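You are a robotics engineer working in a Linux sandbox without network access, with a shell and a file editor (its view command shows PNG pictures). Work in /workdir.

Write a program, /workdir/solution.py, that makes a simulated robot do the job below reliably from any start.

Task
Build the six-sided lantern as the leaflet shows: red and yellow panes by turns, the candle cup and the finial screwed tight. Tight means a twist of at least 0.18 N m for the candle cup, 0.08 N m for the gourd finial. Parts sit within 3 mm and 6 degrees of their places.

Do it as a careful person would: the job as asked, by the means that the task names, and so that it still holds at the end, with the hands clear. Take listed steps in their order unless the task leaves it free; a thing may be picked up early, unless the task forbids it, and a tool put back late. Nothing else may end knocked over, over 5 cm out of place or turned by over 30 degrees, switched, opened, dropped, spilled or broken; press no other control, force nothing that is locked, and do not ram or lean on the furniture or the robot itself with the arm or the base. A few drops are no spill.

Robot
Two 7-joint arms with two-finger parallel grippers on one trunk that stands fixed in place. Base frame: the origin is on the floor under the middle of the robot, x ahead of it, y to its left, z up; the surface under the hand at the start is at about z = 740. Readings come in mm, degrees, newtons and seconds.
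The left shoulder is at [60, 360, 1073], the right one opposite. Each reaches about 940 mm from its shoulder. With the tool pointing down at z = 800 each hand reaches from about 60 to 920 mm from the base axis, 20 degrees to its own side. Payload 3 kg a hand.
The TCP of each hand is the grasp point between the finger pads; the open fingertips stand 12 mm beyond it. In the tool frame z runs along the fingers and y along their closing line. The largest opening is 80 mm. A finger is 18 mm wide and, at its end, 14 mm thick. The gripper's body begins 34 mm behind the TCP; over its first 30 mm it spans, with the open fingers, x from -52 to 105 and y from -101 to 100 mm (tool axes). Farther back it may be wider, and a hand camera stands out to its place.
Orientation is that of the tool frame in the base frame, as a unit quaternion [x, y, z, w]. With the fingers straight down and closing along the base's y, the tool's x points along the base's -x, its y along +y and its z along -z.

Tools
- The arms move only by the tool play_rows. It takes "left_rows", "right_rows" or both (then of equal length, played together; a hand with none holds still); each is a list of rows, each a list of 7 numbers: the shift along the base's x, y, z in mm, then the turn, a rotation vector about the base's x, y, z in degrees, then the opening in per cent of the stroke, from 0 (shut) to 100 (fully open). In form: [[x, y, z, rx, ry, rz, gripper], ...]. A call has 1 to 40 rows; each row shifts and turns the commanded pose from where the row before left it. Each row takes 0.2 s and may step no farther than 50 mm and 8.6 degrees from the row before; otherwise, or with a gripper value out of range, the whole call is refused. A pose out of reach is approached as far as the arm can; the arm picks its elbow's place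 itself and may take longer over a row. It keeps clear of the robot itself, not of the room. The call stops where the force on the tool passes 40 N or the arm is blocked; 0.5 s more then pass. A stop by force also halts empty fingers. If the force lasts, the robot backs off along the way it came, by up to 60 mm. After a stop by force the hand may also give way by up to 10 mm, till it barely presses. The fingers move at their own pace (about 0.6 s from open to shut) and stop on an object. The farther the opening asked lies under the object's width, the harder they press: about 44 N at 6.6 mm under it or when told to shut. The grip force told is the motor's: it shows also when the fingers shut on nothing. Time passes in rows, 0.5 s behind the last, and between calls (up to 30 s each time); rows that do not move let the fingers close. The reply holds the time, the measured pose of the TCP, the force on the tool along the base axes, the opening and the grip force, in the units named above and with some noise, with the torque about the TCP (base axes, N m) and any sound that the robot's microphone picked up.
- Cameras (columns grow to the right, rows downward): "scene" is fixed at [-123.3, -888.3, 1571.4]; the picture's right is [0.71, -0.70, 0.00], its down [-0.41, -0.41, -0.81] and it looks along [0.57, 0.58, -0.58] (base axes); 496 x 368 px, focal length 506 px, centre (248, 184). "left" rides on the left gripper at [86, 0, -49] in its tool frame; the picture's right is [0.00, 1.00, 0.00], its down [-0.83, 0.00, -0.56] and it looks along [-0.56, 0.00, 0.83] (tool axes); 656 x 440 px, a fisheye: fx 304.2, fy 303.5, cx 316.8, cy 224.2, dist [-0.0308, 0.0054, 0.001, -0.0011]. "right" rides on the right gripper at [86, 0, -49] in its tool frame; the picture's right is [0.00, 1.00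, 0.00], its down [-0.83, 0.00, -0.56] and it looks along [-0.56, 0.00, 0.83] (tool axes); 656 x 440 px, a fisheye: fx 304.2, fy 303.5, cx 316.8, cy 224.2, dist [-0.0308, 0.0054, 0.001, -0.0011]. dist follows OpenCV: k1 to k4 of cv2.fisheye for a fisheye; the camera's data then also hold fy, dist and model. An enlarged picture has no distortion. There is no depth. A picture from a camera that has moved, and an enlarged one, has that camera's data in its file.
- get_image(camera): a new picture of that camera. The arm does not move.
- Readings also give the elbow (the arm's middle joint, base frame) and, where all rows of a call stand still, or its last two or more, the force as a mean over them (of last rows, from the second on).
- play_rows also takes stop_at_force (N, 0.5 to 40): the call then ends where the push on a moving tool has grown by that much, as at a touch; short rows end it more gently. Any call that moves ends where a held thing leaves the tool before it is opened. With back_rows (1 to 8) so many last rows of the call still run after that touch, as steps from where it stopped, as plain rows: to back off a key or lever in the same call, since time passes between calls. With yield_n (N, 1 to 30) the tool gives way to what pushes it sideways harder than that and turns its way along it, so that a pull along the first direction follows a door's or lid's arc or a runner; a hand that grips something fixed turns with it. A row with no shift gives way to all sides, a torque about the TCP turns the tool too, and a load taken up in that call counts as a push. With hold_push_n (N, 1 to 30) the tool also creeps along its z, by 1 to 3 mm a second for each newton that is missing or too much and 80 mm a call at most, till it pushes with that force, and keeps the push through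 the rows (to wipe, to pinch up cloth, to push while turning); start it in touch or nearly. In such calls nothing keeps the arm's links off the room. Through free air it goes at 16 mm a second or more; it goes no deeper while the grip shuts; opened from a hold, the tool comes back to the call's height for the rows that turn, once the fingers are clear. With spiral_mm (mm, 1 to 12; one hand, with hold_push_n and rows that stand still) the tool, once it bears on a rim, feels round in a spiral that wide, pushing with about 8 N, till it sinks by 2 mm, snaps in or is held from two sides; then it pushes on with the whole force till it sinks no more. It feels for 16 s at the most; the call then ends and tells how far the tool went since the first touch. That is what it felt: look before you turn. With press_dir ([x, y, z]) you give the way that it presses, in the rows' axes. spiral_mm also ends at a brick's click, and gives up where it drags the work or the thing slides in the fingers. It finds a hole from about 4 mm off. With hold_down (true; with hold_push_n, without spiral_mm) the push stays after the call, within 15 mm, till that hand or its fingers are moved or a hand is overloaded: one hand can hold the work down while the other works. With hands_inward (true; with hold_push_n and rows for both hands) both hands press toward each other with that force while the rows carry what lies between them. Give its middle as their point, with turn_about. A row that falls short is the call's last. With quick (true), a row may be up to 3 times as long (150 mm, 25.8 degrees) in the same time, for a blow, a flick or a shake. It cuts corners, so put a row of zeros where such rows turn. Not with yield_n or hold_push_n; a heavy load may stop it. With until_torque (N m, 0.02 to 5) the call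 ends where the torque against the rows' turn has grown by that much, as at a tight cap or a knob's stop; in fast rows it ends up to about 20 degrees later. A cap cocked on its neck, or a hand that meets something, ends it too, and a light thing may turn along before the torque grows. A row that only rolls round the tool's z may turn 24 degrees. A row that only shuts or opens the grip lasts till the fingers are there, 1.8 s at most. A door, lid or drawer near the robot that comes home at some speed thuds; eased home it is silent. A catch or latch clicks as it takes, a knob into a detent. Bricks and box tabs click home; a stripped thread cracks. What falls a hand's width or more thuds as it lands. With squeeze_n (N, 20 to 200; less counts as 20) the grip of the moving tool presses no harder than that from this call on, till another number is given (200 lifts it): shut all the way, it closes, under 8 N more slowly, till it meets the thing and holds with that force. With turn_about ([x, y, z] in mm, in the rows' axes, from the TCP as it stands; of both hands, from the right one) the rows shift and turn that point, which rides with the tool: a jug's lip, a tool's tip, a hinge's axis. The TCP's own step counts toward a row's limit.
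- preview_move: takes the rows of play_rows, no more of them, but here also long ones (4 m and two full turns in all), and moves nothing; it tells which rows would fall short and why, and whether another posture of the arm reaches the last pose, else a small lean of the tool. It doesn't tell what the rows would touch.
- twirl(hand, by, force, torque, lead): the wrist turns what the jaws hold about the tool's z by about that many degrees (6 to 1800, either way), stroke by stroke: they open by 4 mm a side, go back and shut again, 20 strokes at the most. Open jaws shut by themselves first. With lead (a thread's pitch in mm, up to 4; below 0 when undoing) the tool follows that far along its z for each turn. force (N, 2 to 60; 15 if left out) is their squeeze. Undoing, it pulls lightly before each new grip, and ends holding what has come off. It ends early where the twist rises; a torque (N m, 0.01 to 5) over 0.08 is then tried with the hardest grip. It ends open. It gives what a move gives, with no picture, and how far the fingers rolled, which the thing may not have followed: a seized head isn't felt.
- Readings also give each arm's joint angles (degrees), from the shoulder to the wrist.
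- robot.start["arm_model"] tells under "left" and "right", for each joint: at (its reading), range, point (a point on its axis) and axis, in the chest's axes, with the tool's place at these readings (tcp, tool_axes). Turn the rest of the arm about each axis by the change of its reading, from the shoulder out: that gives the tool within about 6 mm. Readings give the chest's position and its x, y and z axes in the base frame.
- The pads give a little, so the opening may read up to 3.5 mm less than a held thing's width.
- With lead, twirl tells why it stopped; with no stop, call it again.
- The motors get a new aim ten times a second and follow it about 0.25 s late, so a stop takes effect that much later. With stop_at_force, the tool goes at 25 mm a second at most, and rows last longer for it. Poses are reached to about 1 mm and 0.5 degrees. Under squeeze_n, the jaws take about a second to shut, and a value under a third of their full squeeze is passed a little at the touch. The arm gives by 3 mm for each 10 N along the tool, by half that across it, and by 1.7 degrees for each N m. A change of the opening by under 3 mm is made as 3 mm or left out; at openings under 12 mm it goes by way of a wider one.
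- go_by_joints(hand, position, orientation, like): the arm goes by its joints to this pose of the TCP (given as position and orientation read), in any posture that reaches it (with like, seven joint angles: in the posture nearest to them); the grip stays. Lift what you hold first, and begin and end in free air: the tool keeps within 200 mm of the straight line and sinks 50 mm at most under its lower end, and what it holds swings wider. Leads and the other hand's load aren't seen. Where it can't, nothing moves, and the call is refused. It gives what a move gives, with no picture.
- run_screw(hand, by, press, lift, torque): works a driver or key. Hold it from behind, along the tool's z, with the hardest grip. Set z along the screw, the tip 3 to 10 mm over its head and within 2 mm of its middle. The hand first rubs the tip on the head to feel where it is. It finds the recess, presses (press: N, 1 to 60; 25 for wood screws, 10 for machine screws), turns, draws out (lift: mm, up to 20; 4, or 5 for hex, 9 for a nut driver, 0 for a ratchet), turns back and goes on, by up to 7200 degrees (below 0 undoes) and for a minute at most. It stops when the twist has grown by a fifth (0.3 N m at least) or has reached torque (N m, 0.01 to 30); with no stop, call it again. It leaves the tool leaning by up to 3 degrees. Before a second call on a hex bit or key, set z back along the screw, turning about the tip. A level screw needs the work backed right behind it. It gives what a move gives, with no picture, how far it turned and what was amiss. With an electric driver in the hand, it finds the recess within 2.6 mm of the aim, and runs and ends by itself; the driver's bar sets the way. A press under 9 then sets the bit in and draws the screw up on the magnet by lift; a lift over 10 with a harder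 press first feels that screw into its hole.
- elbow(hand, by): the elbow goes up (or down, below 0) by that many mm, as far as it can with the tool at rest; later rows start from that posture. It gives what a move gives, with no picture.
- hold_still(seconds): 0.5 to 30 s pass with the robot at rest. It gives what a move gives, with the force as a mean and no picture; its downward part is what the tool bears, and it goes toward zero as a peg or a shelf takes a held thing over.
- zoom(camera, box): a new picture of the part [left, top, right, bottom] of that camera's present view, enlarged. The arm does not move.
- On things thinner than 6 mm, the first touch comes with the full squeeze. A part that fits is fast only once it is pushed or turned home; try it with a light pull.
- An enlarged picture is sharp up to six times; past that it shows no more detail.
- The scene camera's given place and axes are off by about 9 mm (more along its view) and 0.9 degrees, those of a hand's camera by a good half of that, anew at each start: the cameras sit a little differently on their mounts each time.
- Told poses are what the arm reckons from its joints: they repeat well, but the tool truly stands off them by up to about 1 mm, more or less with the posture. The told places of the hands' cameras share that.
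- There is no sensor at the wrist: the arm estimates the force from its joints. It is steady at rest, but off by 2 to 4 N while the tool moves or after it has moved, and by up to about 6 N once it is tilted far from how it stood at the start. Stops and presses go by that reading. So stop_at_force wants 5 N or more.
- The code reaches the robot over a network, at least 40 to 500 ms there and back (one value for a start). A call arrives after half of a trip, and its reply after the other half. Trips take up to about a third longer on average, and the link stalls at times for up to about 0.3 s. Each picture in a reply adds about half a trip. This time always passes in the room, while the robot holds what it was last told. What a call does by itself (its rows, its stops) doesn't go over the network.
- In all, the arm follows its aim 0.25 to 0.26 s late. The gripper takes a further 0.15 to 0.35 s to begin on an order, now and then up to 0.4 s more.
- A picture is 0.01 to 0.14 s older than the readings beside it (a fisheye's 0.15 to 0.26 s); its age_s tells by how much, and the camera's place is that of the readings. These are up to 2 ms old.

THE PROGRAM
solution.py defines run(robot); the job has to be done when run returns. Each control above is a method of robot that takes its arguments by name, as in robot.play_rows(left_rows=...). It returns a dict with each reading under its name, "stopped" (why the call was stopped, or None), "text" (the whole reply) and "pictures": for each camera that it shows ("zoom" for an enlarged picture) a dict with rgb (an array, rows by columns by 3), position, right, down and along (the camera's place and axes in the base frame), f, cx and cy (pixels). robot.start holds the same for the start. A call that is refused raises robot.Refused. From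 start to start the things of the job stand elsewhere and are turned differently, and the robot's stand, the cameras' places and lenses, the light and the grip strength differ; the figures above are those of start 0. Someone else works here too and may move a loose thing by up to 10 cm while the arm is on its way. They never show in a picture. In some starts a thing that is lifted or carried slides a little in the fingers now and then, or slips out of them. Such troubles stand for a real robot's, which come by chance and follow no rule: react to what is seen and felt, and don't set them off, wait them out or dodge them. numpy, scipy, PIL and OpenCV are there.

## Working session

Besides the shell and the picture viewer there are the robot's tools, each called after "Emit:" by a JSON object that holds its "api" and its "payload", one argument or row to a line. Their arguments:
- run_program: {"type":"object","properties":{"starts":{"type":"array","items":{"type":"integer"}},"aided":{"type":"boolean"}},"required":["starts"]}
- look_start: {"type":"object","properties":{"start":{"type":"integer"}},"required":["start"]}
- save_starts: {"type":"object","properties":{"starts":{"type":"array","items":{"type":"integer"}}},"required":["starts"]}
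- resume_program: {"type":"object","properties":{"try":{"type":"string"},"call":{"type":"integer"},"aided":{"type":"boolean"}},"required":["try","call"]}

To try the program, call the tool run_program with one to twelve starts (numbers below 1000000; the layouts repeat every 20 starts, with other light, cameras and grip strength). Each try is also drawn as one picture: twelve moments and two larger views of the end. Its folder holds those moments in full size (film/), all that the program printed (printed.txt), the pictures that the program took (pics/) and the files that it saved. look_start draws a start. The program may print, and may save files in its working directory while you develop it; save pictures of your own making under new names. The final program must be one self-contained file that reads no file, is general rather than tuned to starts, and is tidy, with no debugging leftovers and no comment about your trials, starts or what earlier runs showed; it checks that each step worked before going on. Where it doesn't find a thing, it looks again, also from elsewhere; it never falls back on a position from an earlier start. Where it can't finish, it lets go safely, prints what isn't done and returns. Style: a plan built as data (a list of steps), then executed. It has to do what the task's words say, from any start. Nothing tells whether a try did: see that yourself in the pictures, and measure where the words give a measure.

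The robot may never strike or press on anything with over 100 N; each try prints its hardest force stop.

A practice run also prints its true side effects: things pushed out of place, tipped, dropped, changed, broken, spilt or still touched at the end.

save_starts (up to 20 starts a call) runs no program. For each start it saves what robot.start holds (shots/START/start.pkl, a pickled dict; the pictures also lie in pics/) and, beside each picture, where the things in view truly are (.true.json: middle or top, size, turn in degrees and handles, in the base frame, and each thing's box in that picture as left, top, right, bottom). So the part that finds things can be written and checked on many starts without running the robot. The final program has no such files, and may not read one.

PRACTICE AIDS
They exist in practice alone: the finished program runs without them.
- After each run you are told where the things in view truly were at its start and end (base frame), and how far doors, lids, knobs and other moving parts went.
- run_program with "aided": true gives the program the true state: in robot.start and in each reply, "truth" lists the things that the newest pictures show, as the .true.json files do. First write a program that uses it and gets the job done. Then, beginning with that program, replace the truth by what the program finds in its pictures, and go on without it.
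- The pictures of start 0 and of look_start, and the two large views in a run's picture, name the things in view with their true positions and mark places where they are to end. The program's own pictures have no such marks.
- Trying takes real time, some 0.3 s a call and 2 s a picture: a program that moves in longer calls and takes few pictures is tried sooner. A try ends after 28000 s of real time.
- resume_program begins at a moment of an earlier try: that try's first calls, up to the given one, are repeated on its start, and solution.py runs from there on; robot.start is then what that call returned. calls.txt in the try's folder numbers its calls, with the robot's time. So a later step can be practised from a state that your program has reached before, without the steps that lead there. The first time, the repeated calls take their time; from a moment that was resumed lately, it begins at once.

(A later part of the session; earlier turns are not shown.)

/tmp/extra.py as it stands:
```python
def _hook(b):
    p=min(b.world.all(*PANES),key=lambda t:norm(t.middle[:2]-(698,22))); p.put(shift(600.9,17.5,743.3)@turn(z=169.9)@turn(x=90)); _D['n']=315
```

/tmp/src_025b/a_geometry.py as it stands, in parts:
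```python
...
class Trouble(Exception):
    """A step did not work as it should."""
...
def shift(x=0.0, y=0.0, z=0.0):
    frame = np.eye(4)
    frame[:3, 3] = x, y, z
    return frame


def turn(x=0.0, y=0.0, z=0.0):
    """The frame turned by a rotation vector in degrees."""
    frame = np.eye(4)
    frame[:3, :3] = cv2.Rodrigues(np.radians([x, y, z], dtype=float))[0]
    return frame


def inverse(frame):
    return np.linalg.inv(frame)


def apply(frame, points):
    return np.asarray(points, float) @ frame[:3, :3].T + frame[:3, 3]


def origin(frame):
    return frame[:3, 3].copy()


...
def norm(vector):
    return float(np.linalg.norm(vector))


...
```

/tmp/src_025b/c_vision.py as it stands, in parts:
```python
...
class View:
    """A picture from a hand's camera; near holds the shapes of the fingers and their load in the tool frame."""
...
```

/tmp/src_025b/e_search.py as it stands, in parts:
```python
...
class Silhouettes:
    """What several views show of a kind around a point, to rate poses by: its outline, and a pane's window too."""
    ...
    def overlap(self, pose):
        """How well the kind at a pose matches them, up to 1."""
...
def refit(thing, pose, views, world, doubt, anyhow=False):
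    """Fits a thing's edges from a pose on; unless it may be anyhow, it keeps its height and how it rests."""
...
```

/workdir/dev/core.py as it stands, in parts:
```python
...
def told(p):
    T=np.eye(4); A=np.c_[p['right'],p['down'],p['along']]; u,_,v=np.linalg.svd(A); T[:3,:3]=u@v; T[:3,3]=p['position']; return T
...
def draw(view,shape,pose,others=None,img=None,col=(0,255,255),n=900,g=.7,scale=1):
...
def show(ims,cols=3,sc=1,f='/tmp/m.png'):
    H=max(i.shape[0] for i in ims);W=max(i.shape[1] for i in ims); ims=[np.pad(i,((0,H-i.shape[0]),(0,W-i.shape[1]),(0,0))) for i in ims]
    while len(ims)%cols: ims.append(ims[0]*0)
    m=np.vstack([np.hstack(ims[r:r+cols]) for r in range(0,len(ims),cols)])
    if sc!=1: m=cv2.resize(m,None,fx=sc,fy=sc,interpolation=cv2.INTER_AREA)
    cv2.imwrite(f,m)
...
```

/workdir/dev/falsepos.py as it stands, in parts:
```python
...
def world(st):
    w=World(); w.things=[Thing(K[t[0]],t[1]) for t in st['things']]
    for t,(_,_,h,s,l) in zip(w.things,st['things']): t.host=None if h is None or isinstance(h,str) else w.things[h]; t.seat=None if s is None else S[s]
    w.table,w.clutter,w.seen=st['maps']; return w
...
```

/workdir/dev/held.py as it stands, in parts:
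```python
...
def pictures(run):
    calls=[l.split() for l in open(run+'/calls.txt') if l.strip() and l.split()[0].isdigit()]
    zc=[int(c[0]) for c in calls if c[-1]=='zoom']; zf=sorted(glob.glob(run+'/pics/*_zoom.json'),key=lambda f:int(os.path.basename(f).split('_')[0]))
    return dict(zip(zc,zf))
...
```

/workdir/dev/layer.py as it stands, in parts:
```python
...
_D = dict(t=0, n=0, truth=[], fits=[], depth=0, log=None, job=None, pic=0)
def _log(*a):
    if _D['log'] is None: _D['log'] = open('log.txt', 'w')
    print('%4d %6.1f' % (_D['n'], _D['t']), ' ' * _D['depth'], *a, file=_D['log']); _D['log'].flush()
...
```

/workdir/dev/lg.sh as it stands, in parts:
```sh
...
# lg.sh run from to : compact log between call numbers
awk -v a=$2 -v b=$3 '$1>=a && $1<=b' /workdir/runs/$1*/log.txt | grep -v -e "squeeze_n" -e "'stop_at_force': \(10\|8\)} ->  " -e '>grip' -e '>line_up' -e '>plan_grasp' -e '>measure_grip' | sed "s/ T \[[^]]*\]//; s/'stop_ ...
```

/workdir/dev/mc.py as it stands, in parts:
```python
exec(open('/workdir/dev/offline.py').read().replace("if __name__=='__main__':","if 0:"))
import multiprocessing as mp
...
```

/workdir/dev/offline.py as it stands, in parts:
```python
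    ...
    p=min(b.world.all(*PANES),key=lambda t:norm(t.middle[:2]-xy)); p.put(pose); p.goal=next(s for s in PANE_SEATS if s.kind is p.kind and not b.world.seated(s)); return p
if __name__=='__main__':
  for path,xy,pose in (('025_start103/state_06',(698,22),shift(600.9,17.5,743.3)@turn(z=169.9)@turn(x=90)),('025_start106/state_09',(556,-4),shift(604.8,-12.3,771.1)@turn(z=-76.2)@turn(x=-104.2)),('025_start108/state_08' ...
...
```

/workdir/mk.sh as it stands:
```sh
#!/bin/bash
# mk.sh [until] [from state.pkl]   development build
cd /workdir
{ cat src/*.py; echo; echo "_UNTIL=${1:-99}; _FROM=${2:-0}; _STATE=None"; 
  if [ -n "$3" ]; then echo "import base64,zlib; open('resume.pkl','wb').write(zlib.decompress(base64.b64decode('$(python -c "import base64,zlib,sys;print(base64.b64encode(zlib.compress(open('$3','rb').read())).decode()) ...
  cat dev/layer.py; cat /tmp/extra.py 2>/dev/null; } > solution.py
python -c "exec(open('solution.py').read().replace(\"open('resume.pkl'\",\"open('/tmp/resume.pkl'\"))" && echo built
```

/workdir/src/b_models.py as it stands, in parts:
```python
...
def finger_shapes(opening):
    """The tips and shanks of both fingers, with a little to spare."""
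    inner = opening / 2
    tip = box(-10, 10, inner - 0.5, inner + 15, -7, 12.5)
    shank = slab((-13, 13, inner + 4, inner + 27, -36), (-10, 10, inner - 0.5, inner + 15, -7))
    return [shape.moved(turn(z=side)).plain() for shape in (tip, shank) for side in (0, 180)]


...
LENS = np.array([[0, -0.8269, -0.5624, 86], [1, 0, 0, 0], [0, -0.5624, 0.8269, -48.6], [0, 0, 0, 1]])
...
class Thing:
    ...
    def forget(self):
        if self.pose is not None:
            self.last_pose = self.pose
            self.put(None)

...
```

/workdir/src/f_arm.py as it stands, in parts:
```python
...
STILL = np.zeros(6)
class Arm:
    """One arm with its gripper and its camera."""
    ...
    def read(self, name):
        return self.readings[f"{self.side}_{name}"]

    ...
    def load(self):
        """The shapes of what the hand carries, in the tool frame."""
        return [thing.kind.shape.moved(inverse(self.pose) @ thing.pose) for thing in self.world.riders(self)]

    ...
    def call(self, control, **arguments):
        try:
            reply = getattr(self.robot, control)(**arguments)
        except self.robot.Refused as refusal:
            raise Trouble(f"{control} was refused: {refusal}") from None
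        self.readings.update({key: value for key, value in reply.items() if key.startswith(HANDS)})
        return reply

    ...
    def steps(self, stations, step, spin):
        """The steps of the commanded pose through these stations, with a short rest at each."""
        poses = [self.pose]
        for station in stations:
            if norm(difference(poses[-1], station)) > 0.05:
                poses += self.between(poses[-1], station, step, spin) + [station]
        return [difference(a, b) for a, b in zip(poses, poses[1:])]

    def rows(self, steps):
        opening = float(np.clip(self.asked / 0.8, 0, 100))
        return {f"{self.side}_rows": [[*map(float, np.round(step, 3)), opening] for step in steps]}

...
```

View /tmp/m.png

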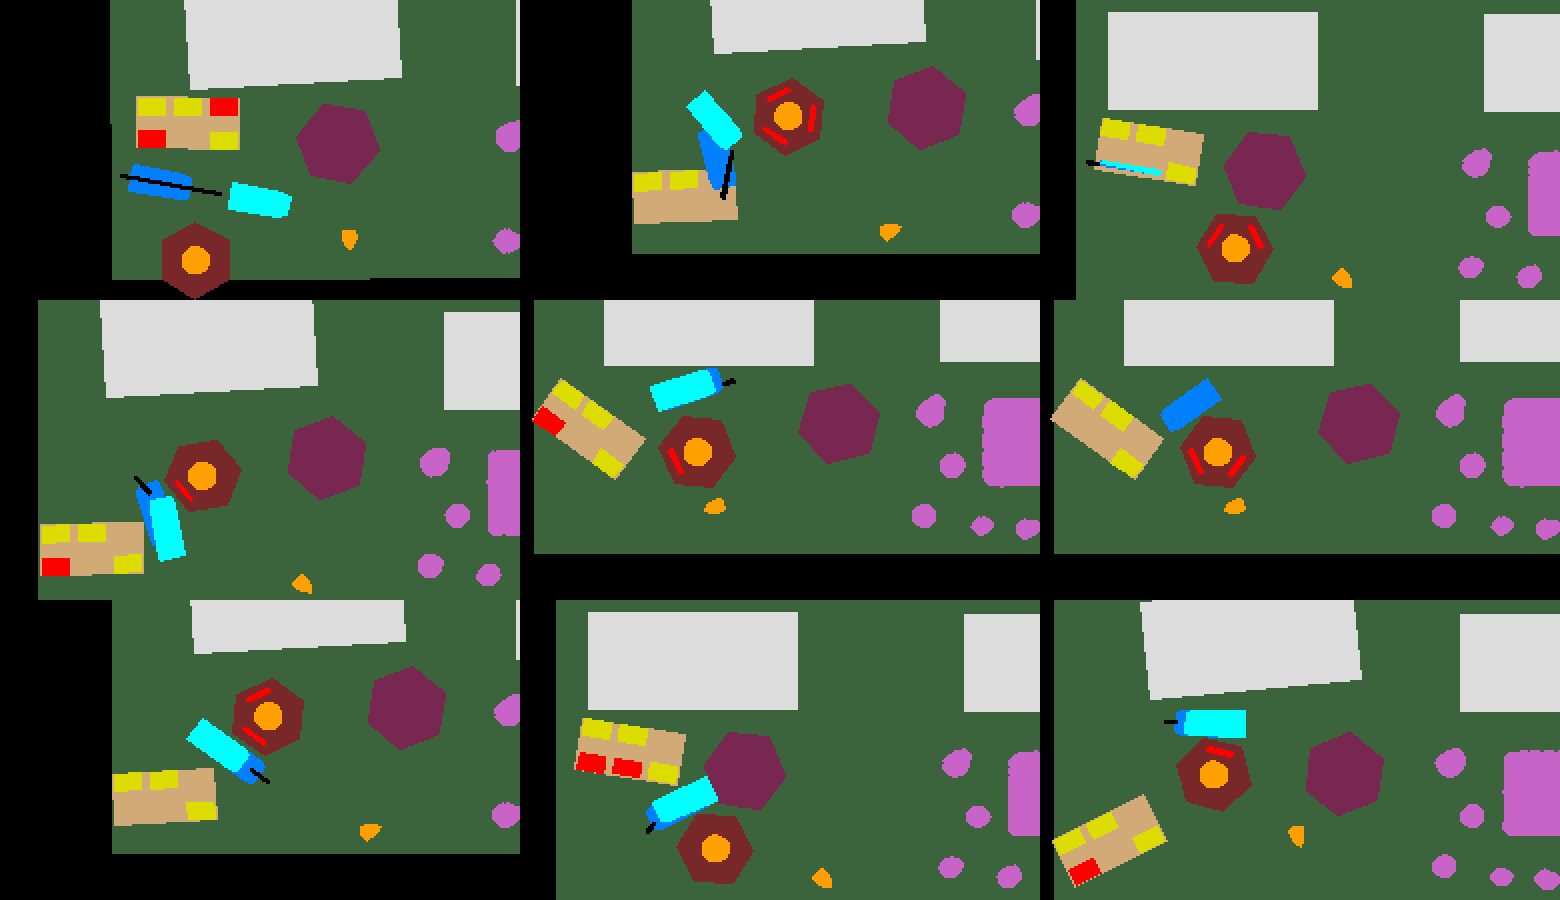

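```bash
cd /workdir && grep -h "held thing left" runs/023*/log.txt runs/019_start43/log.txt runs/025*/log.txt | sed 's/  */ /g' | cut -c1-110; cat > dev/drops.py <<'E'

# development only: lets parts fall on purpose to practise the recovery
_DR = np.random.default_rng(int(_time.time()) % 100000)
_play = Arm.play
def _play2(self, steps, **options):
    part = self.held; way = np.cumsum([norm(s[:3]) for s in steps]) if len(steps) else [0]
    left = _DROPS.get(_D.get('step'), 0)
    if part and left and not options and way[-1] > 70 and _DR.random() < 0.9:
        _DROPS[_D['step']] -= 1
        k = int(np.searchsorted(way, _DR.uniform(0.1, 0.95) * min(way[-1], 260)))
        k = max(k - 1, 0); rows = self.rows(list(steps[:k + 3])[:38]); key = self.side + '_rows'
        for r in rows[key][k:]: r[6] = min((self.opening + 16) / .8, 100)
        self.call('play_rows', **rows); self.asked = 0
        self.call('play_rows', **self.rows([np.r_[0, 0, 20., 0, 0, 0], STILL]))
        _log('~~ drop', part.kind.name, 'row', k, 'of', len(steps), origin(part.pose))
        part.forget(); raise Trouble('the %s was dropped' % part.kind.name)
    return _play(self, steps, **options)
Arm.play = _play2
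E
{ echo "_DROPS={6:1,7:1,8:1,9:1,10:1,11:1}"; cat dev/drops.py; } > /tmp/extra.py; ./mk.sh 11; grep -n "state_06\|#### step 6" runs/025_start10[0-7]/log.txt | cut -c1-60; grep -h "= base" runs/025_start103/log.txt | cut -c1-120 | head -12
```

```text
 232 431.1 play 13 {} -> row 9 (left held thing left the tool; the co [513.3 133.6 897.3] yaw -143 F [-0.4, -0
 274 515.6 play 13 {} -> row 8 (left held thing left the tool; the co [529. 147.9 896.8] yaw -137 F [0.4, -0.3
 408 767.0 play 35 {} -> row 15 (left held thing left the tool; the c [507.1 251. 938.1] yaw -103 F [1.1, -0.3
 607 1054.3 play 35 {} -> row 4 (left held thing left the tool; the co [444. 265.7 885.1] yaw -65 F [1.8, -0.1
 366 666.4 play 23 {} -> row 3 (right held thing left the tool; the c [ 502.2 -322.2 853.5] yaw 142 F [1.1, 0.
 287 498.4 play 19 {} -> row 3 (right held thing left the tool; the c [551.9 40.6 967.9] yaw 94 F [0.8, 1.4, -
 263 439.4 play 19 {} -> row 3 (left held thing left the tool; the co [618. 185.6 939.8] yaw -102 F [-0.9, 1.8
 62 109.1 play 17 {} -> row 8 (right held thing left the tool; the c [ 508.7 -232.2 826.1] yaw -56 F [1.7, -0.
 276 423.7 play 5 {'stop_at_force': 25} -> row 2 (right held thing left the tool; the c [611.1 112.6 866.1] ya
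 303 517.0 play 16 {} -> row 8 (right held thing left the tool; the c [592.9 -19.9 898.6] yaw 50 F [0.5, 1.2, 
 340 586.3 play 15 {} -> row 7 (right held thing left the tool; the c [637.8 -27.5 896.8] yaw 127 F [0.6, -0.2
 258 515.7 play 23 {} -> row 13 (left held thing left the tool; the c [ 475.3 82.6 1005.9] yaw -94 F [0.7, 2.0
 364 705.9 play 10 {} -> row 5 (left held thing left the tool; the co [639.5 264.1 876.7] yaw -9 F [-0.7, 0.4,
 347 566.7 play 5 {'stop_at_force': 25} -> row 1 (right held thing left the tool; the c [ 633.4 -209.1 796.5] 
built
runs/025_start100/log.txt:162: 208  336.1  #### step 6 stand
runs/025_start101/log.txt:157: 186  325.7  #### step 6 stand
runs/025_start102/log.txt:176: 189  388.1  #### step 6 stand
runs/025_start103/log.txt:185: 288  493.4  #### step 6 stand
runs/025_start104/log.txt:193: 301  437.8  #### step 6 stand
runs/025_start105/log.txt:170: 251  379.5  #### step 6 stand
runs/025_start106/log.txt:164: 249  436.2  #### step 6 stand
runs/025_start107/log.txt:178: 204  430.0  #### step 6 stand
  27   64.2   = base [478.8  15.7 739.8] tilt 0.0 yaw -179.8  | err [-2.2 -1.3 -0.2] true [481.0, 17.0, 763.0] tilt 0 ya
  41   89.7      = base [481.3  16.3 741.5] tilt 0.0 yaw -179.8  | err [ 0.3 -0.7  1.5] true [481.0, 17.0, 763.0] tilt 0
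  63  128.0      = base [480.   17.6 741.5] tilt 0.0 yaw -179.8  | err [-1.   0.6  1.5] true [481.0, 17.0, 763.0] tilt 0
  86  160.9    = base [480.7  17.  741.7] tilt 0.0 yaw -179.6  | err [-1.3  0.   1.7] true [482.0, 17.0, 763.0] tilt 0 y
 244  423.6    = base [459.1   6.9 741.2] tilt 0.0 yaw 177.9  | err [-0.9 -0.1  1.2] true [460.0, 7.0, 763.0] tilt 0 yaw
 280  479.3      = base [458.3   6.2 741.3] tilt 0.0 yaw -179.7  | err [-0.7  0.2  1.3] true [459.0, 6.0, 763.0] tilt 0 
```

```bash
cd /workdir && awk '$1>=86 && $1<=246' runs/025_start103/log.txt | grep -v squeeze | sed "s/'stop_at_force'/saf/; s/'hold_push_n'/push/; s/'until_torque'/ut/; s/  */ /g" | cut -c1-170 | head -48
```

```text
 86 160.9 fits ['0.76'] state [-0.3 0.1 1.7 0. 0. 0. ]
 86 160.9 = base [480.7 17. 741.7] tilt 0.0 yaw -179.6 | err [-1.3 0. 1.7] true [482.0, 17.0, 763.0] tilt 0 yaw -180.0
 86 160.9 >grip 
 87 163.4 play 6 {saf: 10} -> [479.9 16.6 831. ] yaw 207 F [-0.5, 2.1, -0.1] T [-0.1, -0.08, 0.0] w 41.3
 88 165.3 play 6 {saf: 8} -> [481.5 17.4 813.7] yaw 207 F [-1.1, 0.1, 0.9] T [0.05, -0.16, 0.07] w 41.3
 92 170.3 play 4 {saf: 7} -> [480.5 17.7 810.3] yaw 207 F [-0.2, -0.1, 0.2] T [0.03, -0.24, 0.1] w 41.3
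 94 178.6 play 29 {push: 12, ut: 0.3} -> [481. 17.4 808.6] yaw -23 F [-2.1, -3.8, 10.5] T [-0.21, -0.15, 0.13] w 29.1
 100 189.6 play 29 {push: 12, ut: 0.3} -> row 5 (right torque grew by the amount asked [480.9 17.5 809.5] yaw 184 F [-0.6, 0.2, 1.8] T [-0.1, -0.1, 0.08] w 28.2
 110 201.5 mean torque 0.06 [481.2 17.8 809.3] yaw 168
 116 215.4 play 29 {push: 12, ut: 0.3} -> [481.7 17.2 806.9] yaw -23 F [-0.9, -2.3, 11.3] T [-0.18, -0.03, 0.17] w 28.8
 125 235.0 play 29 {push: 12, ut: 0.3} -> [481. 17. 806.7] yaw -23 F [-3.5, 0.2, 11.0] T [-0.28, 0.03, 0.34] w 28.2
 132 252.7 play 29 {push: 12, ut: 0.3} -> [481.7 16.9 806.2] yaw -23 F [-2.1, -3.2, 13.7] T [-0.04, -0.15, 0.1] w 29.1
 138 264.2 play 40 {push: 12, ut: 0.3} -> row 5 (right torque grew by the amount asked [480.6 17.3 805.6] yaw 184 F [0.7, 1.0, 1.2] T [-0.21, 0.04, 0.24] w 29.1
 148 275.9 mean torque 0.07 [480.8 17.7 805.4] yaw 169
 154 284.0 play 40 {push: 12, ut: 0.3} -> row 3 (right torque grew by the amount asked [480.5 17. 805.6] yaw 197 F [-1.9, 0.0, 0.4] T [0.05, -0.14, 0.1] w 29.1
 164 295.6 mean torque 0.14 [480.9 17.5 805.1] yaw 181
 171 307.5 play 40 {push: 12, ut: 0.3} -> row 13 (right torque grew by the amount aske [481.1 17.5 805.3] yaw 147 F [-0.6, 0.1, 2.0] T [0.0, -0.04, 0.25] w 29.1
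 181 319.4 mean torque 0.14 [481.5 17.9 805.1] yaw 131
 188 332.2 play 40 {push: 12, ut: 0.3} -> row 6 (right torque grew by the amount asked [481.2 17.1 805.5] yaw 180 F [0.6, 0.3, 1.7] T [0.21, -0.06, 0.27] w 28.2
 198 344.1 mean torque 0.14 [481.7 17.6 805.5] yaw 164
 205 363.4 play 40 {push: 12, ut: 0.3} -> [483. 17.7 803. ] yaw 7 F [2.3, -2.6, 10.3] T [0.03, -0.06, 0.14] w 28.5
 206 365.8 play 6 {push: 12, ut: 0.3} -> [482.9 17.2 802.7] yaw -23 F [1.2, -0.6, 11.3] T [-0.26, 0.19, 0.21] w 28.5
 213 383.0 play 40 {push: 12, ut: 0.3} -> row 27 (right torque grew by the amount aske [480. 17.4 802.2] yaw 78 F [-1.6, 0.1, 2.8] T [0.03, -0.07, 0.24] w 29.1
 223 394.6 mean torque 0.30 [480.1 18.7 802.1] yaw 62
 229 403.7 !! screw the fingers shut to 0 mm instead of 29 mm
 229 403.7 >recover 
 231 408.0 play 11 {saf: 20} -> [480.8 17.2 849.6] yaw 207 F [-1.0, 1.6, -1.7] T [-0.06, -0.09, 0.02] w 9.9
 231 408.0 >screw candle cup
 243 423.6 mean torque 0.16 [481.4 17.1 844.3] yaw 207
 243 423.6 >check base
 244 423.6 fits ['0.19', '0.84'] state [-21.6 -10.1 1.2 0. 0. -2.5]
 244 423.6 = base [459.1 6.9 741.2] tilt 0.0 yaw 177.9 | err [-0.9 -0.1 1.2] true [460.0, 7.0, 763.0] tilt 0 yaw 178.0
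 244 423.6 >grip 
 245 426.5 play 8 {saf: 10} -> [458.8 6.8 823.9] yaw 207 F [0.3, 3.5, 0.9] T [-0.2, -0.08, 0.23] w 41.0
 246 428.4 play 6 {saf: 8} -> [459.2 6.2 808.1] yaw 207 F [-0.4, 1.4, 0.0] T [-0.06, -0.13, 0.19] w 41.0
```

Emit:
{"api": "run_program", "payload": {
  "starts": [121,122,124,125],
  "aided": true
}}

```text
start 121: the program ran to its end; ended at 886 s after 425 calls; force stops 0; side effects: none; picture: runs/027_start121/film.png
truly, at the start (base frame, mm): lantern base middle [613.0, -1.0, 763.0], turned -94.0 degrees; drip pan middle [463.0, -161.0, 746.0], turned -35.0 degrees; battery candle middle [513.0, -311.0, 775.0], turned -130.0 degrees; red lantern pane middle [537.0, 297.0, 806.0], turned -107.0 degrees; yellow lantern pane middle [600.0, 277.0, 806.0], turned -107.0 degrees; red lantern pane middle [515.0, 228.0, 806.0], turned -107.0 degrees; yellow lantern pane middle [578.0, 208.0, 806.0], turned -107.0 degrees; red lantern pane middle [556.0, 140.0, 806.0], turned -107.0 degrees; yellow lantern pane middle [493.0, 160.0, 806.0], turned -107.0 degrees; lantern roof middle [719.0, -248.0, 772.0], turned -2.0 degrees; candle cup middle [516.0, -236.0, 757.0], turned 20.0 degrees; gourd finial middle [452.0, -260.0, 753.0], turned 40.0 degrees; panel holder middle [541.0, 220.0, 750.0], turned -107.0 degrees; steel infuser middle [603.0, -430.0, 759.0], turned -90.0 degrees; small pitcher middle [498.0, -460.0, 771.0], turned -110.0 degrees; small clay pot middle [703.0, -469.0, 765.0], turned -78.0 degrees
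truly, at the end (base frame, mm): lantern base middle [611.0, 0.0, 763.0], turned -94.0 degrees; drip pan middle [611.0, -1.0, 778.0], turned -35.0 degrees; battery candle middle [611.0, 0.0, 827.0], turned -127.0 degrees; red lantern pane middle [537.0, 297.0, 806.0], turned -108.0 degrees; yellow lantern pane middle [599.0, 277.0, 806.0], turned -108.0 degrees; red lantern pane middle [583.0, 127.0, 756.0], turned -1.0 degrees; yellow lantern pane middle [567.0, 213.0, 806.0], turned -108.0 degrees; red lantern pane middle [590.0, 44.0, 818.0], turned -155.0 degrees; yellow lantern pane middle [493.0, 160.0, 806.0], turned -108.0 degrees; lantern roof middle [719.0, -248.0, 772.0], turned -2.0 degrees; candle cup middle [611.0, 0.0, 791.0], turned 10.0 degrees; gourd finial middle [452.0, -260.0, 753.0], turned 40.0 degrees; panel holder middle [541.0, 220.0, 750.0], turned -108.0 degrees; leaflet middle [920.0, 105.0, 873.0], turned -75.0 degrees
stand red pane 1 in its slot: the red pane was dropped
stand red pane 2 in its slot: the red pane was dropped
stand red pane 2 in its slot: there is no way to take the red pane
stand red pane 2 in its slot: there is no way to take the red pane
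stand red pane 2 in its slot: there is no way to take the red pane
stand red pane 2 in its slot: there is no way to take the red pane
stand red pane 2 in its slot: there is no way to take the red pane
stand red pane 2 in its slot: there is no way to take the red pane
stand red pane 2 in its slot: there is no way to take the red pane
stand red pane 2 in its slot: there is no way to take the red pane
stand red pane 2 in its slot: there is no way to take the red pane
stand red pane 2 in its slot: there is no way to take the red pane
stand red pane 2 in its slot: there is no way to take the red pane
Not done: stand red pane 2 in its slot; stand red pane 3 in its slot; stand yellow pane 1 in its slot; stand yellow pane 2 in its slot; stand yellow pane 3 in its slot; set the roof on the panes; set the finial on the roof; screw the finial tight; square the roof

start 122: the program ran to its end; ended at 1231 s after 622 calls; force stops 0; side effects: none; picture: runs/027_start122/film.png
truly, at the start (base frame, mm): lantern base middle [481.0, -69.0, 763.0], turned 83.0 degrees; drip pan middle [529.0, -208.0, 746.0], turned -99.0 degrees; battery candle middle [633.0, -407.0, 775.0], turned -76.0 degrees; red lantern pane middle [693.0, 152.0, 806.0], turned -98.0 degrees; yellow lantern pane middle [758.0, 143.0, 806.0], turned -98.0 degrees; red lantern pane middle [683.0, 81.0, 806.0], turned -98.0 degrees; yellow lantern pane middle [748.0, 72.0, 806.0], turned -98.0 degrees; red lantern pane middle [738.0, 0.0, 806.0], turned -98.0 degrees; yellow lantern pane middle [673.0, 10.0, 806.0], turned -98.0 degrees; lantern roof middle [672.0, -244.0, 772.0], turned -3.0 degrees; candle cup middle [517.0, -331.0, 757.0], turned 35.0 degrees; gourd finial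 middle [538.0, -400.0, 753.0], turned -151.0 degrees; panel holder middle [710.0, 77.0, 750.0], turned -98.0 degrees; leaflet middle [894.0, -100.0, 873.0], turned -88.0 degrees; steel infuser middle [603.0, -530.0, 759.0], turned -90.0 degrees
truly, at the end (base frame, mm): lantern base middle [481.0, -67.0, 763.0], turned 77.0 degrees; drip pan middle [480.0, -67.0, 778.0], turned -99.0 degrees; battery candle middle [480.0, -67.0, 827.0], turned -76.0 degrees; red lantern pane middle [514.0, -33.0, 817.0], turned 137.0 degrees; yellow lantern pane middle [467.0, -22.0, 818.0], turned 16.0 degrees; red lantern pane middle [434.0, -56.0, 817.0], turned -104.0 degrees; yellow lantern pane middle [527.0, -79.0, 817.0], turned 76.0 degrees; red lantern pane middle [494.0, -114.0, 817.0], turned 17.0 degrees; yellow lantern pane middle [447.0, -102.0, 817.0], turned 136.0 degrees; lantern roof middle [672.0, -244.0, 772.0], turned -3.0 degrees; candle cup middle [481.0, -67.0, 791.0], turned 48.0 degrees; gourd finial middle [538.0, -400.0, 753.0], turned -151.0 degrees; panel holder middle [708.0, 77.0, 750.0], turned -96.0 degrees
stand red pane 1 in its slot: the red pane was dropped
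stand red pane 2 in its slot: the red pane was dropped
stand red pane 3 in its slot: the red pane was dropped
stand yellow pane 1 in its slot: the yellow pane was dropped
stand yellow pane 2 in its slot: the yellow pane was dropped
stand yellow pane 3 in its slot: the yellow pane was dropped
The lantern is built.

start 124: the program ran to its end; ended at 1481 s after 799 calls; force stops 0; side effects: none; picture: runs/027_start124/film.png
truly, at the start (base frame, mm): lantern base middle [422.0, 58.0, 763.0], turned 179.0 degrees; drip pan middle [455.0, -159.0, 746.0], turned 28.0 degrees; battery candle middle [475.0, -508.0, 775.0], turned 51.0 degrees; red lantern pane middle [545.0, -6.0, 806.0], turned -91.0 degrees; yellow lantern pane middle [611.0, -6.0, 806.0], turned -91.0 degrees; red lantern pane middle [544.0, -78.0, 806.0], turned -91.0 degrees; yellow lantern pane middle [610.0, -78.0, 806.0], turned -91.0 degrees; red lantern pane middle [609.0, -150.0, 806.0], turned -91.0 degrees; yellow lantern pane middle [543.0, -150.0, 806.0], turned -91.0 degrees; lantern roof middle [672.0, -291.0, 772.0], turned 78.0 degrees; candle cup middle [544.0, -352.0, 757.0], turned 153.0 degrees; gourd finial middle [486.0, -347.0, 753.0], turned 126.0 degrees; panel holder middle [572.0, -78.0, 750.0], turned -91.0 degrees; steel infuser middle [553.0, -580.0, 759.0], turned -90.0 degrees; small pitcher middle [448.0, -610.0, 771.0], turned -110.0 degrees
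truly, at the end (base frame, mm): lantern base middle [423.0, 59.0, 763.0], turned 176.0 degrees; drip pan middle [422.0, 59.0, 778.0], turned 22.0 degrees; battery candle middle [422.0, 59.0, 827.0], turned 52.0 degrees; red lantern pane middle [466.0, 80.0, 817.0], turned 116.0 degrees; yellow lantern pane middle [611.0, -6.0, 806.0], turned -91.0 degrees; red lantern pane middle [382.0, 86.0, 818.0], turned 56.0 degrees; yellow lantern pane middle [610.0, -78.0, 806.0], turned -91.0 degrees; red lantern pane middle [543.0, -22.0, 785.0], turned 39.0 degrees; yellow lantern pane middle [543.0, -150.0, 806.0], turned -91.0 degrees; lantern roof middle [672.0, -291.0, 772.0], turned 78.0 degrees; candle cup middle [423.0, 59.0, 791.0], turned 172.0 degrees; gourd finial middle [486.0, -347.0, 753.0], turned 126.0 degrees; small pitcher middle [448.0, -610.0, 771.0], turned -110.0 degrees; steel infuser middle [553.0, -580.0, 759.0], turned -90.0 degrees; tasting cup middle [428.0, -720.0, 756.0], turned -90.0 degrees; panel holder middle [572.0, -78.0, 750.0], turned -91.0 degrees
stand red pane 1 in its slot: the red pane was dropped
stand red pane 2 in its slot: the red pane was dropped
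stand red pane 3 in its slot: the red pane was dropped
stand red pane 3 in its slot: the left hand did not arrive: out of reach
stand red pane 3 in its slot: the left hand did not arrive: out of reach
stand red pane 3 in its slot: the left hand did not arrive: out of reach
stand red pane 3 in its slot: the left hand did not arrive: out of reach
stand red pane 3 in its slot: the left hand did not arrive: out of reach
stand red pane 3 in its slot: the left hand did not arrive: out of reach
stand red pane 3 in its slot: the left hand did not arrive: out of reach
stand red pane 3 in its slot: the left hand did not arrive: out of reach
stand red pane 3 in its slot: the left hand did not arrive: out of reach
stand red pane 3 in its slot: the left hand did not arrive: out of reach
stand red pane 3 in its slot: the left hand did not arrive: out of reach
Not done: stand red pane 3 in its slot; stand yellow pane 1 in its slot; stand yellow pane 2 in its slot; stand yellow pane 3 in its slot; set the roof on the panes; set the finial on the roof; screw the finial tight; square the roof

start 125: the program ran to its end; ended at 4718 s after 2389 calls; force stops 0; side effects: none; picture: runs/027_start125/film.png
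truly, at the start (base frame, mm): lantern base middle [676.0, 44.0, 763.0], turned -92.0 degrees; drip pan middle [538.0, -85.0, 746.0], turned -90.0 degrees; battery candle middle [580.0, -335.0, 775.0], turned 112.0 degrees; red lantern pane middle [737.0, 337.0, 806.0], turned -125.0 degrees; yellow lantern pane middle [791.0, 299.0, 806.0], turned -125.0 degrees; red lantern pane middle [696.0, 278.0, 806.0], turned -125.0 degrees; yellow lantern pane middle [750.0, 240.0, 806.0], turned -125.0 degrees; red lantern pane middle [709.0, 181.0, 806.0], turned -125.0 degrees; yellow lantern pane middle [655.0, 219.0, 806.0], turned -125.0 degrees; lantern roof middle [732.0, -240.0, 772.0], turned 164.0 degrees; candle cup middle [590.0, -201.0, 757.0], turned 11.0 degrees; gourd finial middle [563.0, 11.0, 753.0], turned 121.0 degrees; panel holder middle [718.0, 262.0, 750.0], turned -125.0 degrees; small pitcher middle [548.0, -410.0, 771.0], turned -110.0 degrees; steel infuser middle [653.0, -380.0, 759.0], turned -90.0 degrees
truly, at the end (base frame, mm): lantern base middle [675.0, 44.0, 763.0], turned -95.0 degrees; drip pan middle [675.0, 44.0, 778.0], turned -81.0 degrees; battery candle middle [675.0, 44.0, 827.0], turned 115.0 degrees; red lantern pane middle [703.0, 84.0, 817.0], turned -35.0 degrees; yellow lantern pane middle [539.0, 161.0, 765.0], turned -158.0 degrees; red lantern pane middle [696.0, 1.0, 817.0], turned -155.0 degrees; yellow lantern pane middle [723.0, 41.0, 818.0], turned -95.0 degrees; red lantern pane middle [627.0, 48.0, 817.0], turned -95.0 degrees; yellow lantern pane middle [648.0, 5.0, 817.0], turned -35.0 degrees; lantern roof middle [732.0, -240.0, 772.0], turned 164.0 degrees; candle cup middle [675.0, 44.0, 791.0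], turned 58.0 degrees; gourd finial middle [566.0, 11.0, 753.0], turned 23.0 degrees; panel holder middle [719.0, 263.0, 750.0], turned -125.0 degrees; leaflet middle [944.0, 20.0, 873.0], turned -91.0 degrees; tasting cup middle [528.0, -520.0, 756.0], turned -90.0 degrees; tasting cup middle [523.0, -610.0, 756.0], turned -90.0 degrees
find the parts: the right camera could not be calibrated
stand red pane 1 in its slot: the red pane was dropped
stand red pane 1 in its slot: the fingers met something on their way down
stand red pane 2 in its slot: the red pane was dropped
stand red pane 3 in its slot: the red pane was dropped
stand yellow pane 1 in its slot: the yellow pane was dropped
stand yellow pane 2 in its slot: the yellow pane was dropped
stand yellow pane 3 in its slot: the yellow pane was dropped
stand yellow pane 3 in its slot: there is no place to look from
stand yellow pane 3 in its slot: there is no place to look from
stand yellow pane 3 in its slot: the yellow pane cannot be brought to its seat
stand yellow pane 3 in its slot: the yellow pane cannot be brought to its seat
stand yellow pane 3 in its slot: the yellow pane cannot be brought to its seat
stand yellow pane 3 in its slot: the yellow pane cannot be brought to its seat
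stand yellow pane 3 in its slot: the yellow pane cannot be brought to its seat
stand yellow pane 3 in its slot: the yellow pane cannot be brought to its seat
stand yellow pane 3 in its slot: the yellow pane cannot be brought to its seat
stand yellow pane 3 in its slot: the yellow pane cannot be brought to its seat
stand yellow pane 3 in its slot: the yellow pane cannot be brought to its seat
Not done: stand yellow pane 3 in its slot; set the roof on the panes; set the finial on the roof; screw the finial tight; square the roof
```

```bash
cd /workdir; cat > dev/story.sh <<'E'
#!/bin/bash
# story.sh run [from to] : only the events of recoveries
awk -v a=${2:-0} -v b=${3:-99999} '$1>=a && $1<=b' /workdir/runs/$1*/log.txt | awk '/####/{on=0} /~~|slipped/{on=1} on && (/~~|!!|= tow|= grasp|>hand_over|>lay_down|>set_down|recognise/ || /^ *[0-9]+ +[0-9.]+ {1,8}= (red|yellow) pane/)' | sed 's/  */ /g; s/^ //; s/^\([0-9]*\) [0-9.]* /\1 /; s/\.[0-9]\([] ,]\)/\1/g' | grep -v "was dropped" | cut -c1-${W:-130}
E
chmod +x dev/story.sh; dev/story.sh 027_start121 | head -22; echo; dev/story.sh 027_start124 420 560 | head -30
```

```text
186 ~~ drop red pane row 3 of 10 [568 94 804]
198 recognise red pane False 0.24 [541. 75 742] tilt 90 yaw -3.9
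198 recognise red pane True 0.34 [552 67 790] tilt 106 yaw 150.5
202 recognise red pane False 0.41 [540 71 740] tilt 90 yaw -3.9
202 recognise red pane True 0.70 [535 70 757] tilt 89 yaw 176.3
202 = red pane [535 70 757] tilt 89 yaw 176 | err [ 0 1 -2] true [531, 10, 760] tilt 90 yaw 176.0
211 = tow left [563. -51 784] z [0.31, 0.56, -0.77] yaw -119 way [-69 38 0. ]
227 recognise red pane False 0.89 [523 71 742. ] tilt 90 yaw -9.4
227 = red pane [523 71 742. ] tilt 90 yaw -9 | err [-0 0 -1. ] true [514, 13, 743] tilt 90 yaw 171.0
228 = tow left [546 -50 755] z [0.21, 0.31, -0.93] yaw 56 way [-49 33 0. ]
244 recognise red pane False 0.85 [521 83 741] tilt 90 yaw -35.6
244 = red pane [521 83 741] tilt 90 yaw -35 | err [-0 0 -1] true [487, 35, 743] tilt 90 yaw 145.0
245 = grasp left tool [471 14 754] z [-0.15, -0.21, -0.97] yaw -126 in part [-0. 12 85. ] w 50 74 merit -16
248 = red pane [521 82. 741] tilt 90 yaw -35 | err [-0 -1 -1] true [487, 35, 743] tilt 90 yaw 145.0
256 >hand_over 
281 = red pane [590 43 757. ] tilt 0 yaw 26 | err [ 0 0 -1] true [590, 43, 818] tilt 0 yaw -155.0
293 ~~ drop red pane row 7 of 22 [538 84 912]
305 recognise red pane False 0.57 [587 202 743. ] tilt 90 yaw -3.6
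305 recognise red pane True 0.81 [580 68 747] tilt 84 yaw 179.4
305 = red pane [580 68 747] tilt 84 yaw 179 | err [ 0 0 -2] true [583, 127, 756] tilt 84 yaw -1.0
305 !! plan_tow there is no way to take the red pane
317 recognise red pane False 0.63 [579 69 744] tilt 90 yaw 177.5

453 ~~ drop red pane row 6 of 22 [ 534 -103. 901]
459 !! confirm the red pane is not at its seat
459 = red pane None 
469 recognise red pane False 0.23 [561 23 743. ] tilt 90 yaw -0.7
469 recognise red pane True 0.28 [559 -82 786] tilt 90 yaw -38.5
473 recognise red pane False 0.15 [ 635 -264 742] tilt 90 yaw 30.2
473 recognise red pane True 0.12 [ 658 -252 804] tilt 119 yaw -173.8
483 !! search the left hand did not arrive: out of reach
483 = red pane None 
489 !! confirm the red pane is not at its seat
489 = red pane None 
499 recognise red pane False 0.25 [565 23 743. ] tilt 90 yaw -0.7
499 recognise red pane True 0.31 [558 -79 786] tilt 90 yaw -54.5
503 recognise red pane False 0.13 [ 718 -251 742] tilt 90 yaw -24.5
503 recognise red pane True 0.13 [ 667 -245 808] tilt 117 yaw -164.8
513 !! search the left hand did not arrive: out of reach
513 = red pane None 
519 !! confirm the red pane is not at its seat
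519 = red pane None 
529 recognise red pane False 0.22 [569 23 743. ] tilt 90 yaw -0.5
529 recognise red pane True 0.30 [558 -79 786. ] tilt 90 yaw 177.0
533 recognise red pane False 0.11 [ 660 -372 742] tilt 90 yaw 150.1
533 recognise red pane True 0.14 [ 673 -254. 798] tilt 117 yaw 13.6
537 recognise red pane False 0.00 [ 535 -180 743. ] tilt 90 yaw 152.3
537 recognise red pane True 0.01 [516 -33 961] tilt 128 yaw 117.8
547 !! search the left hand did not arrive: out of reach
547 = red pane None 
553 !! confirm the red pane is not at its seat
553 = red pane None 
```

```bash
cd /workdir && grep -n "#### step" runs/027_start125/log.txt | awk '{print $2,$6}' | tr '\n' ';'; echo; a=$(grep "#### step 11" runs/027_start125/log.txt | awk '{print $1}'); dev/story.sh 027_start125 $a 99999 | head -40
```

```text
0 0;81 1;103 2;131 3;238 4;238 5;266 6;351 7;455 8;582 9;638 10;696 11;
710 ~~ drop yellow pane row 3 of 12 [714. 208 804]
716 !! confirm the yellow pane is not at its seat
716 = yellow pane None 
726 recognise yellow pane False 0.00 [ 391 -178 743. ] tilt 90 yaw 137.6
726 recognise yellow pane True 0.00 [ 390. -184 902. ] tilt 143 yaw -84.6
726 !! examine there is no place to look from
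726 = yellow pane None 
732 !! confirm the yellow pane is not at its seat
732 = yellow pane None 
742 recognise yellow pane False 0.00 [ 471 -178. 743. ] tilt 90 yaw -135.5
742 recognise yellow pane True 0.00 [ 392 -196 964] tilt 158 yaw 93.3
742 !! examine there is no place to look from
742 = yellow pane None 
748 !! confirm the yellow pane is not at its seat
748 = yellow pane None 
758 recognise yellow pane False 0.00 [ 351 -199 742] tilt 90 yaw 89.3
758 recognise yellow pane True 0.00 [ 431 -212. 844] tilt 64 yaw 81.4
762 recognise yellow pane False 0.26 [759 262 743] tilt 90 yaw -36.2
762 recognise yellow pane True 0.39 [759 260 784] tilt 87 yaw -128.6
762 = yellow pane [759 260 784] tilt 87 yaw -128 | err [4 7 1] true [719, 206, 785] tilt 90 yaw -36.0
763 = grasp left tool [696. 177. 788] z [-0.03, -0.03, -1] yaw -127 in part [ 0. -0. 105.] w 6 30 merit -0
766 = yellow pane [760 261 783] tilt 87 yaw -100 | err [6. 7 0] true [719, 206, 785] tilt 90 yaw -36.0
774 >hand_over 
774 >set_down 
774 >lay_down 
789 recognise yellow pane False 0.00 [738 169 743. ] tilt 90 yaw -125.8
789 recognise yellow pane True 0.00 [626. 148 881] tilt 30 yaw -95.3
793 recognise yellow pane False 0.00 [510 194 743] tilt 90 yaw 21.6
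793 recognise yellow pane True 0.64 [521 208. 767. ] tilt 90 yaw 27.1
793 = yellow pane [521 208. 767. ] tilt 90 yaw 27 | err [0 0 1] true [543, 152, 765] tilt 90 yaw -68.0
794 = grasp left tool [560. 110 775] z [0, -0.24, -0.97] yaw -69 in part [ -9. 0 105. ] w 6 30 merit -5
797 = yellow pane [523 206 763] tilt 88 yaw -83 | err [ 2. -1 -0] true [543, 152, 765] tilt 90 yaw -68.0
804 >hand_over 
804 >set_down 
804 >lay_down 
819 recognise yellow pane False 0.00 [547 92 743] tilt 90 yaw -158.2
819 recognise yellow pane True 0.02 [629 185. 945] tilt 143 yaw 123.7
823 recognise yellow pane False 0.00 [584 100 742] tilt 90 yaw -158.5
823 recognise yellow pane True 0.59 [517 215 767. ] tilt 90 yaw -172.5
823 = yellow pane [517 215 767. ] tilt 90 yaw -172 | err [0 0 1] true [539, 160, 765] tilt 90 yaw -68.0
```

```bash
cd /workdir && python - <<'E'
import cv2,glob,numpy as np
ims=[]
for s,n in ((121,'o0305_ex*'),(124,'o0469_ex*'),(125,'o0762_ex*'),(125,'o0793_ex*')):
    f=glob.glob(f'runs/027_start{s}/{n}')[0]; i=cv2.imread(f); ims.append(cv2.resize(i,(800,400)))
cv2.imwrite('/tmp/m.png',np.vstack([np.hstack(ims[:2]),np.hstack(ims[2:])]))
E
dev/story.sh 027_start122 | grep -c "= tow"; dev/story.sh 027_start122 | grep -e "~~" -e '!!' -e "= tow" -e hand_over -e lay_down| cut -c1-80; dev/story.sh 027_start124 0 450| grep -e "~~" -e '!!' -e "= tow" -e hand_over -e lay_down| cut -c1-80;  dev/story.sh 027_start125 0 700| grep -e "~~" -e '!!' -e "= tow" -e hand_over -e lay_down| cut -c1-80
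```

```text
3
190 ~~ drop red pane row 4 of 21 [622. 56 900]
235 ~~ drop red pane row 7 of 20 [604 -78 900]
248 = tow right [608 -81 752] z [0, 0, -1] yaw 52 way [ 2 19 0. ]
265 = tow right [582 -59 752] z [-0, 0, -1] yaw 173 way [ 2 19 0. ]
290 >hand_over 
290 >lay_down 
322 >hand_over 
366 ~~ drop red pane row 4 of 11 [578 36. 803]
389 >hand_over 
431 ~~ drop yellow pane row 7 of 21 [532 -63 912]
445 = tow left [436 7 755] z [-0.04, -0.37, -0.93] yaw -96 way [ 75 105 0. ]
471 >hand_over 
508 ~~ drop yellow pane row 2 of 12 [670. 13 805]
514 !! confirm the yellow pane is not at its seat
533 >hand_over 
578 ~~ drop yellow pane row 3 of 14 [630 85 804]
599 >hand_over 
299 ~~ drop red pane row 2 of 8 [505 66 805]
320 >hand_over 
320 >lay_down 
346 >hand_over 
390 ~~ drop red pane row 7 of 19 [425 34 901]
286 ~~ drop red pane row 3 of 10 [633 96 805]
304 !! grip the fingers met something on their way down
325 >hand_over 
364 ~~ drop red pane row 7 of 21 [699 128 901]
385 >hand_over 
385 >lay_down 
410 >hand_over 
468 ~~ drop red pane row 6 of 23 [728 262 901]
489 >hand_over 
489 >lay_down 
522 >hand_over 
594 ~~ drop yellow pane row 9 of 24 [637 82 912]
615 >hand_over 
651 ~~ drop yellow pane row 2 of 11 [748 156 804]
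672 >hand_over 
```

View /tmp/m.png

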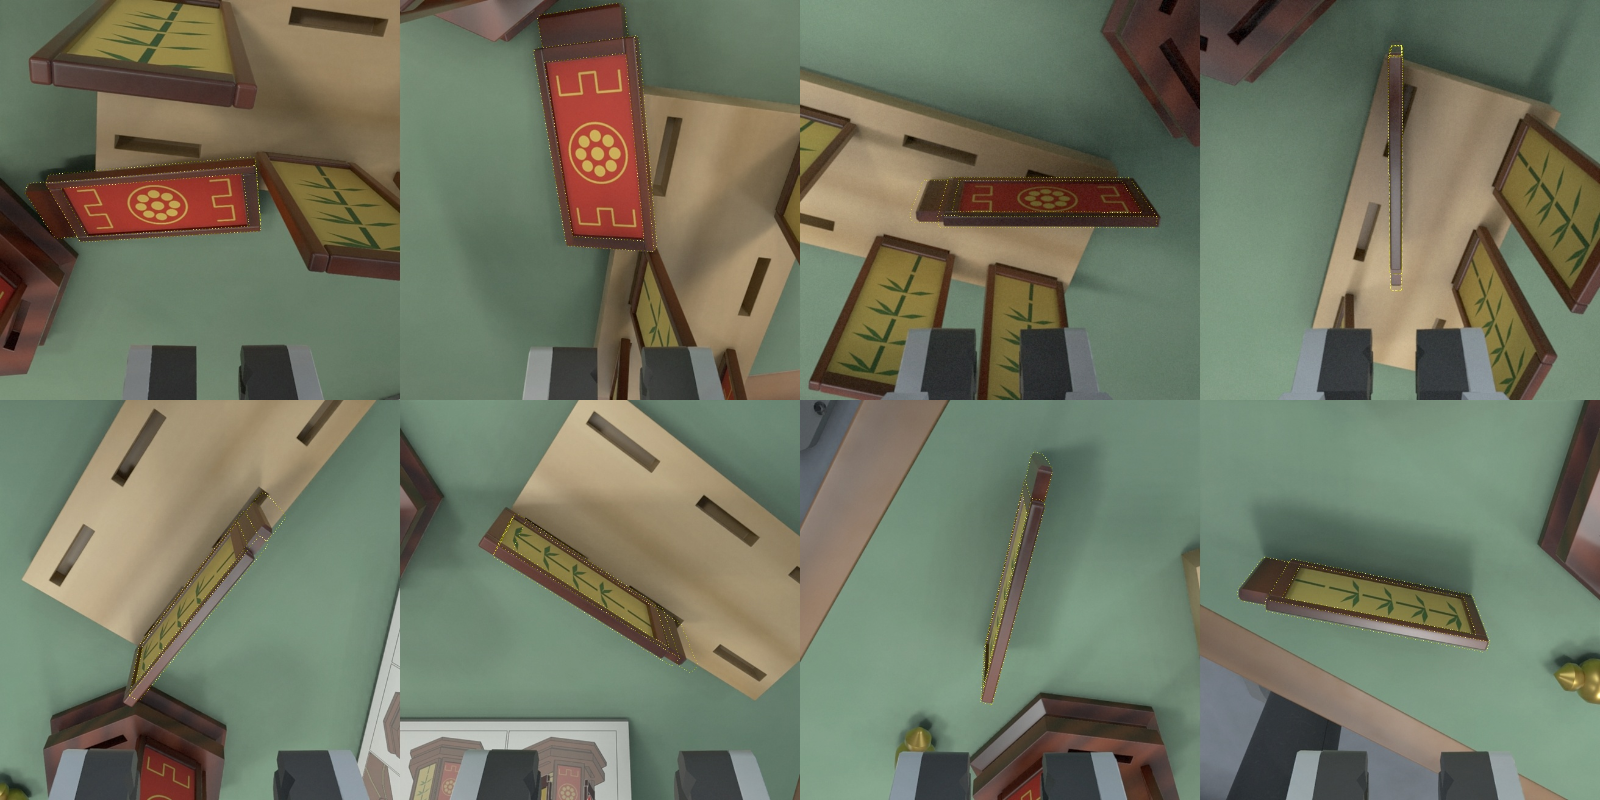

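```bash
cd /workdir && cat > dev/recog.py <<'E'
exec(open('/workdir/dev/offline.py').read().replace("if __name__=='__main__':","if 0:"))
def setup(run,n,side=None):
    run='/workdir/runs/'+run; z=pictures(run); ks=[k for k in sorted(z) if k<=n][-2:]
    sts=sorted(glob.glob(run+'/state_*_c*.pkl'),key=lambda f:int(f.split('_c')[-1][:-4])); f=[s for s in sts if int(s.split('_c')[-1][:-4])<=n][-1]
    st=pickle.load(open(f,'rb')); w=world(st); a=st['arms'][st['arm']=='left']
    views=[]
    for k in ks:
        p=load(z[k]); views.append(View(p,told(p)@inverse(LENS),a[0],finger_shapes(20),a[2]))
    thing=next(t for t in w.things if t.pose is None and t.host is None)
    spot=[l for l in open(run+'/log.txt') if '>examine' in l and int(l.split()[0])<n][-1].split('[')[1].split(']')[0]
    return w,thing,views,np.array([float(x) for x in spot.split()])
E
cat > /tmp/t11.py <<'E'
exec(open('/workdir/dev/recog.py').read())
ims=[]
for run,n,mid,yaw in (('027_start124',469,(543,-22,785),39),('027_start125',762,(719,206,785),-36)):
    w,t,views,spot=setup(run,n); sh=Silhouettes(t.kind,spot,views,w); print(spot)
    best=None
    for side in (0,180):
      for y in (yaw,yaw+90,-yaw,90-yaw, 15,-128+90):
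        pose=shift(*mid)@turn(z=y+side)@turn(y=90)@shift(*-t.kind.middle); o=sh.overlap(pose)
        if best is None or o>best[0]-.03:
            f=refit(t,pose,views,w,3.0,True); print(y,side,'%.2f %.2f %.2f'%(o,f.support,sh.overlap(f.pose)),apply(f.pose,t.kind.middle))
            if best is None or f.support>best[1].support: best=(o,f)
    ims+=[draw(v,t.kind.shape,best[1].pose) for v in views]
    ims+=[cv2.resize(cv2.cvtColor((l[2]*127+127).astype('u1'),8),None,fx=2,fy=2) for l in sh.layers[::2]]
show(ims,4,.55)
E
python /tmp/t11.py
```

```text
[548. -40. 784.]
39 0 -0.22 0.10 -0.24 [543.534 -21.68  783.455]
129 0 -0.17 0.62 0.24 [540.232 -16.69  785.695]
-39 0 -0.19 0.15 -0.14 [546.08  -20.779 779.563]
51 0 -0.15 0.13 -0.05 [544.08  -22.832 784.509]
129 180 -0.04 0.65 0.29 [541.874 -22.458 785.657]
[724. 212. 784.]
-36 0 -0.42 0.04 -0.37 [716.06  206.764 783.678]
54 0 0.51 0.57 0.50 [719.07  206.092 785.876]
54 180 0.56 0.67 0.55 [719.266 206.524 786.03 ]
```

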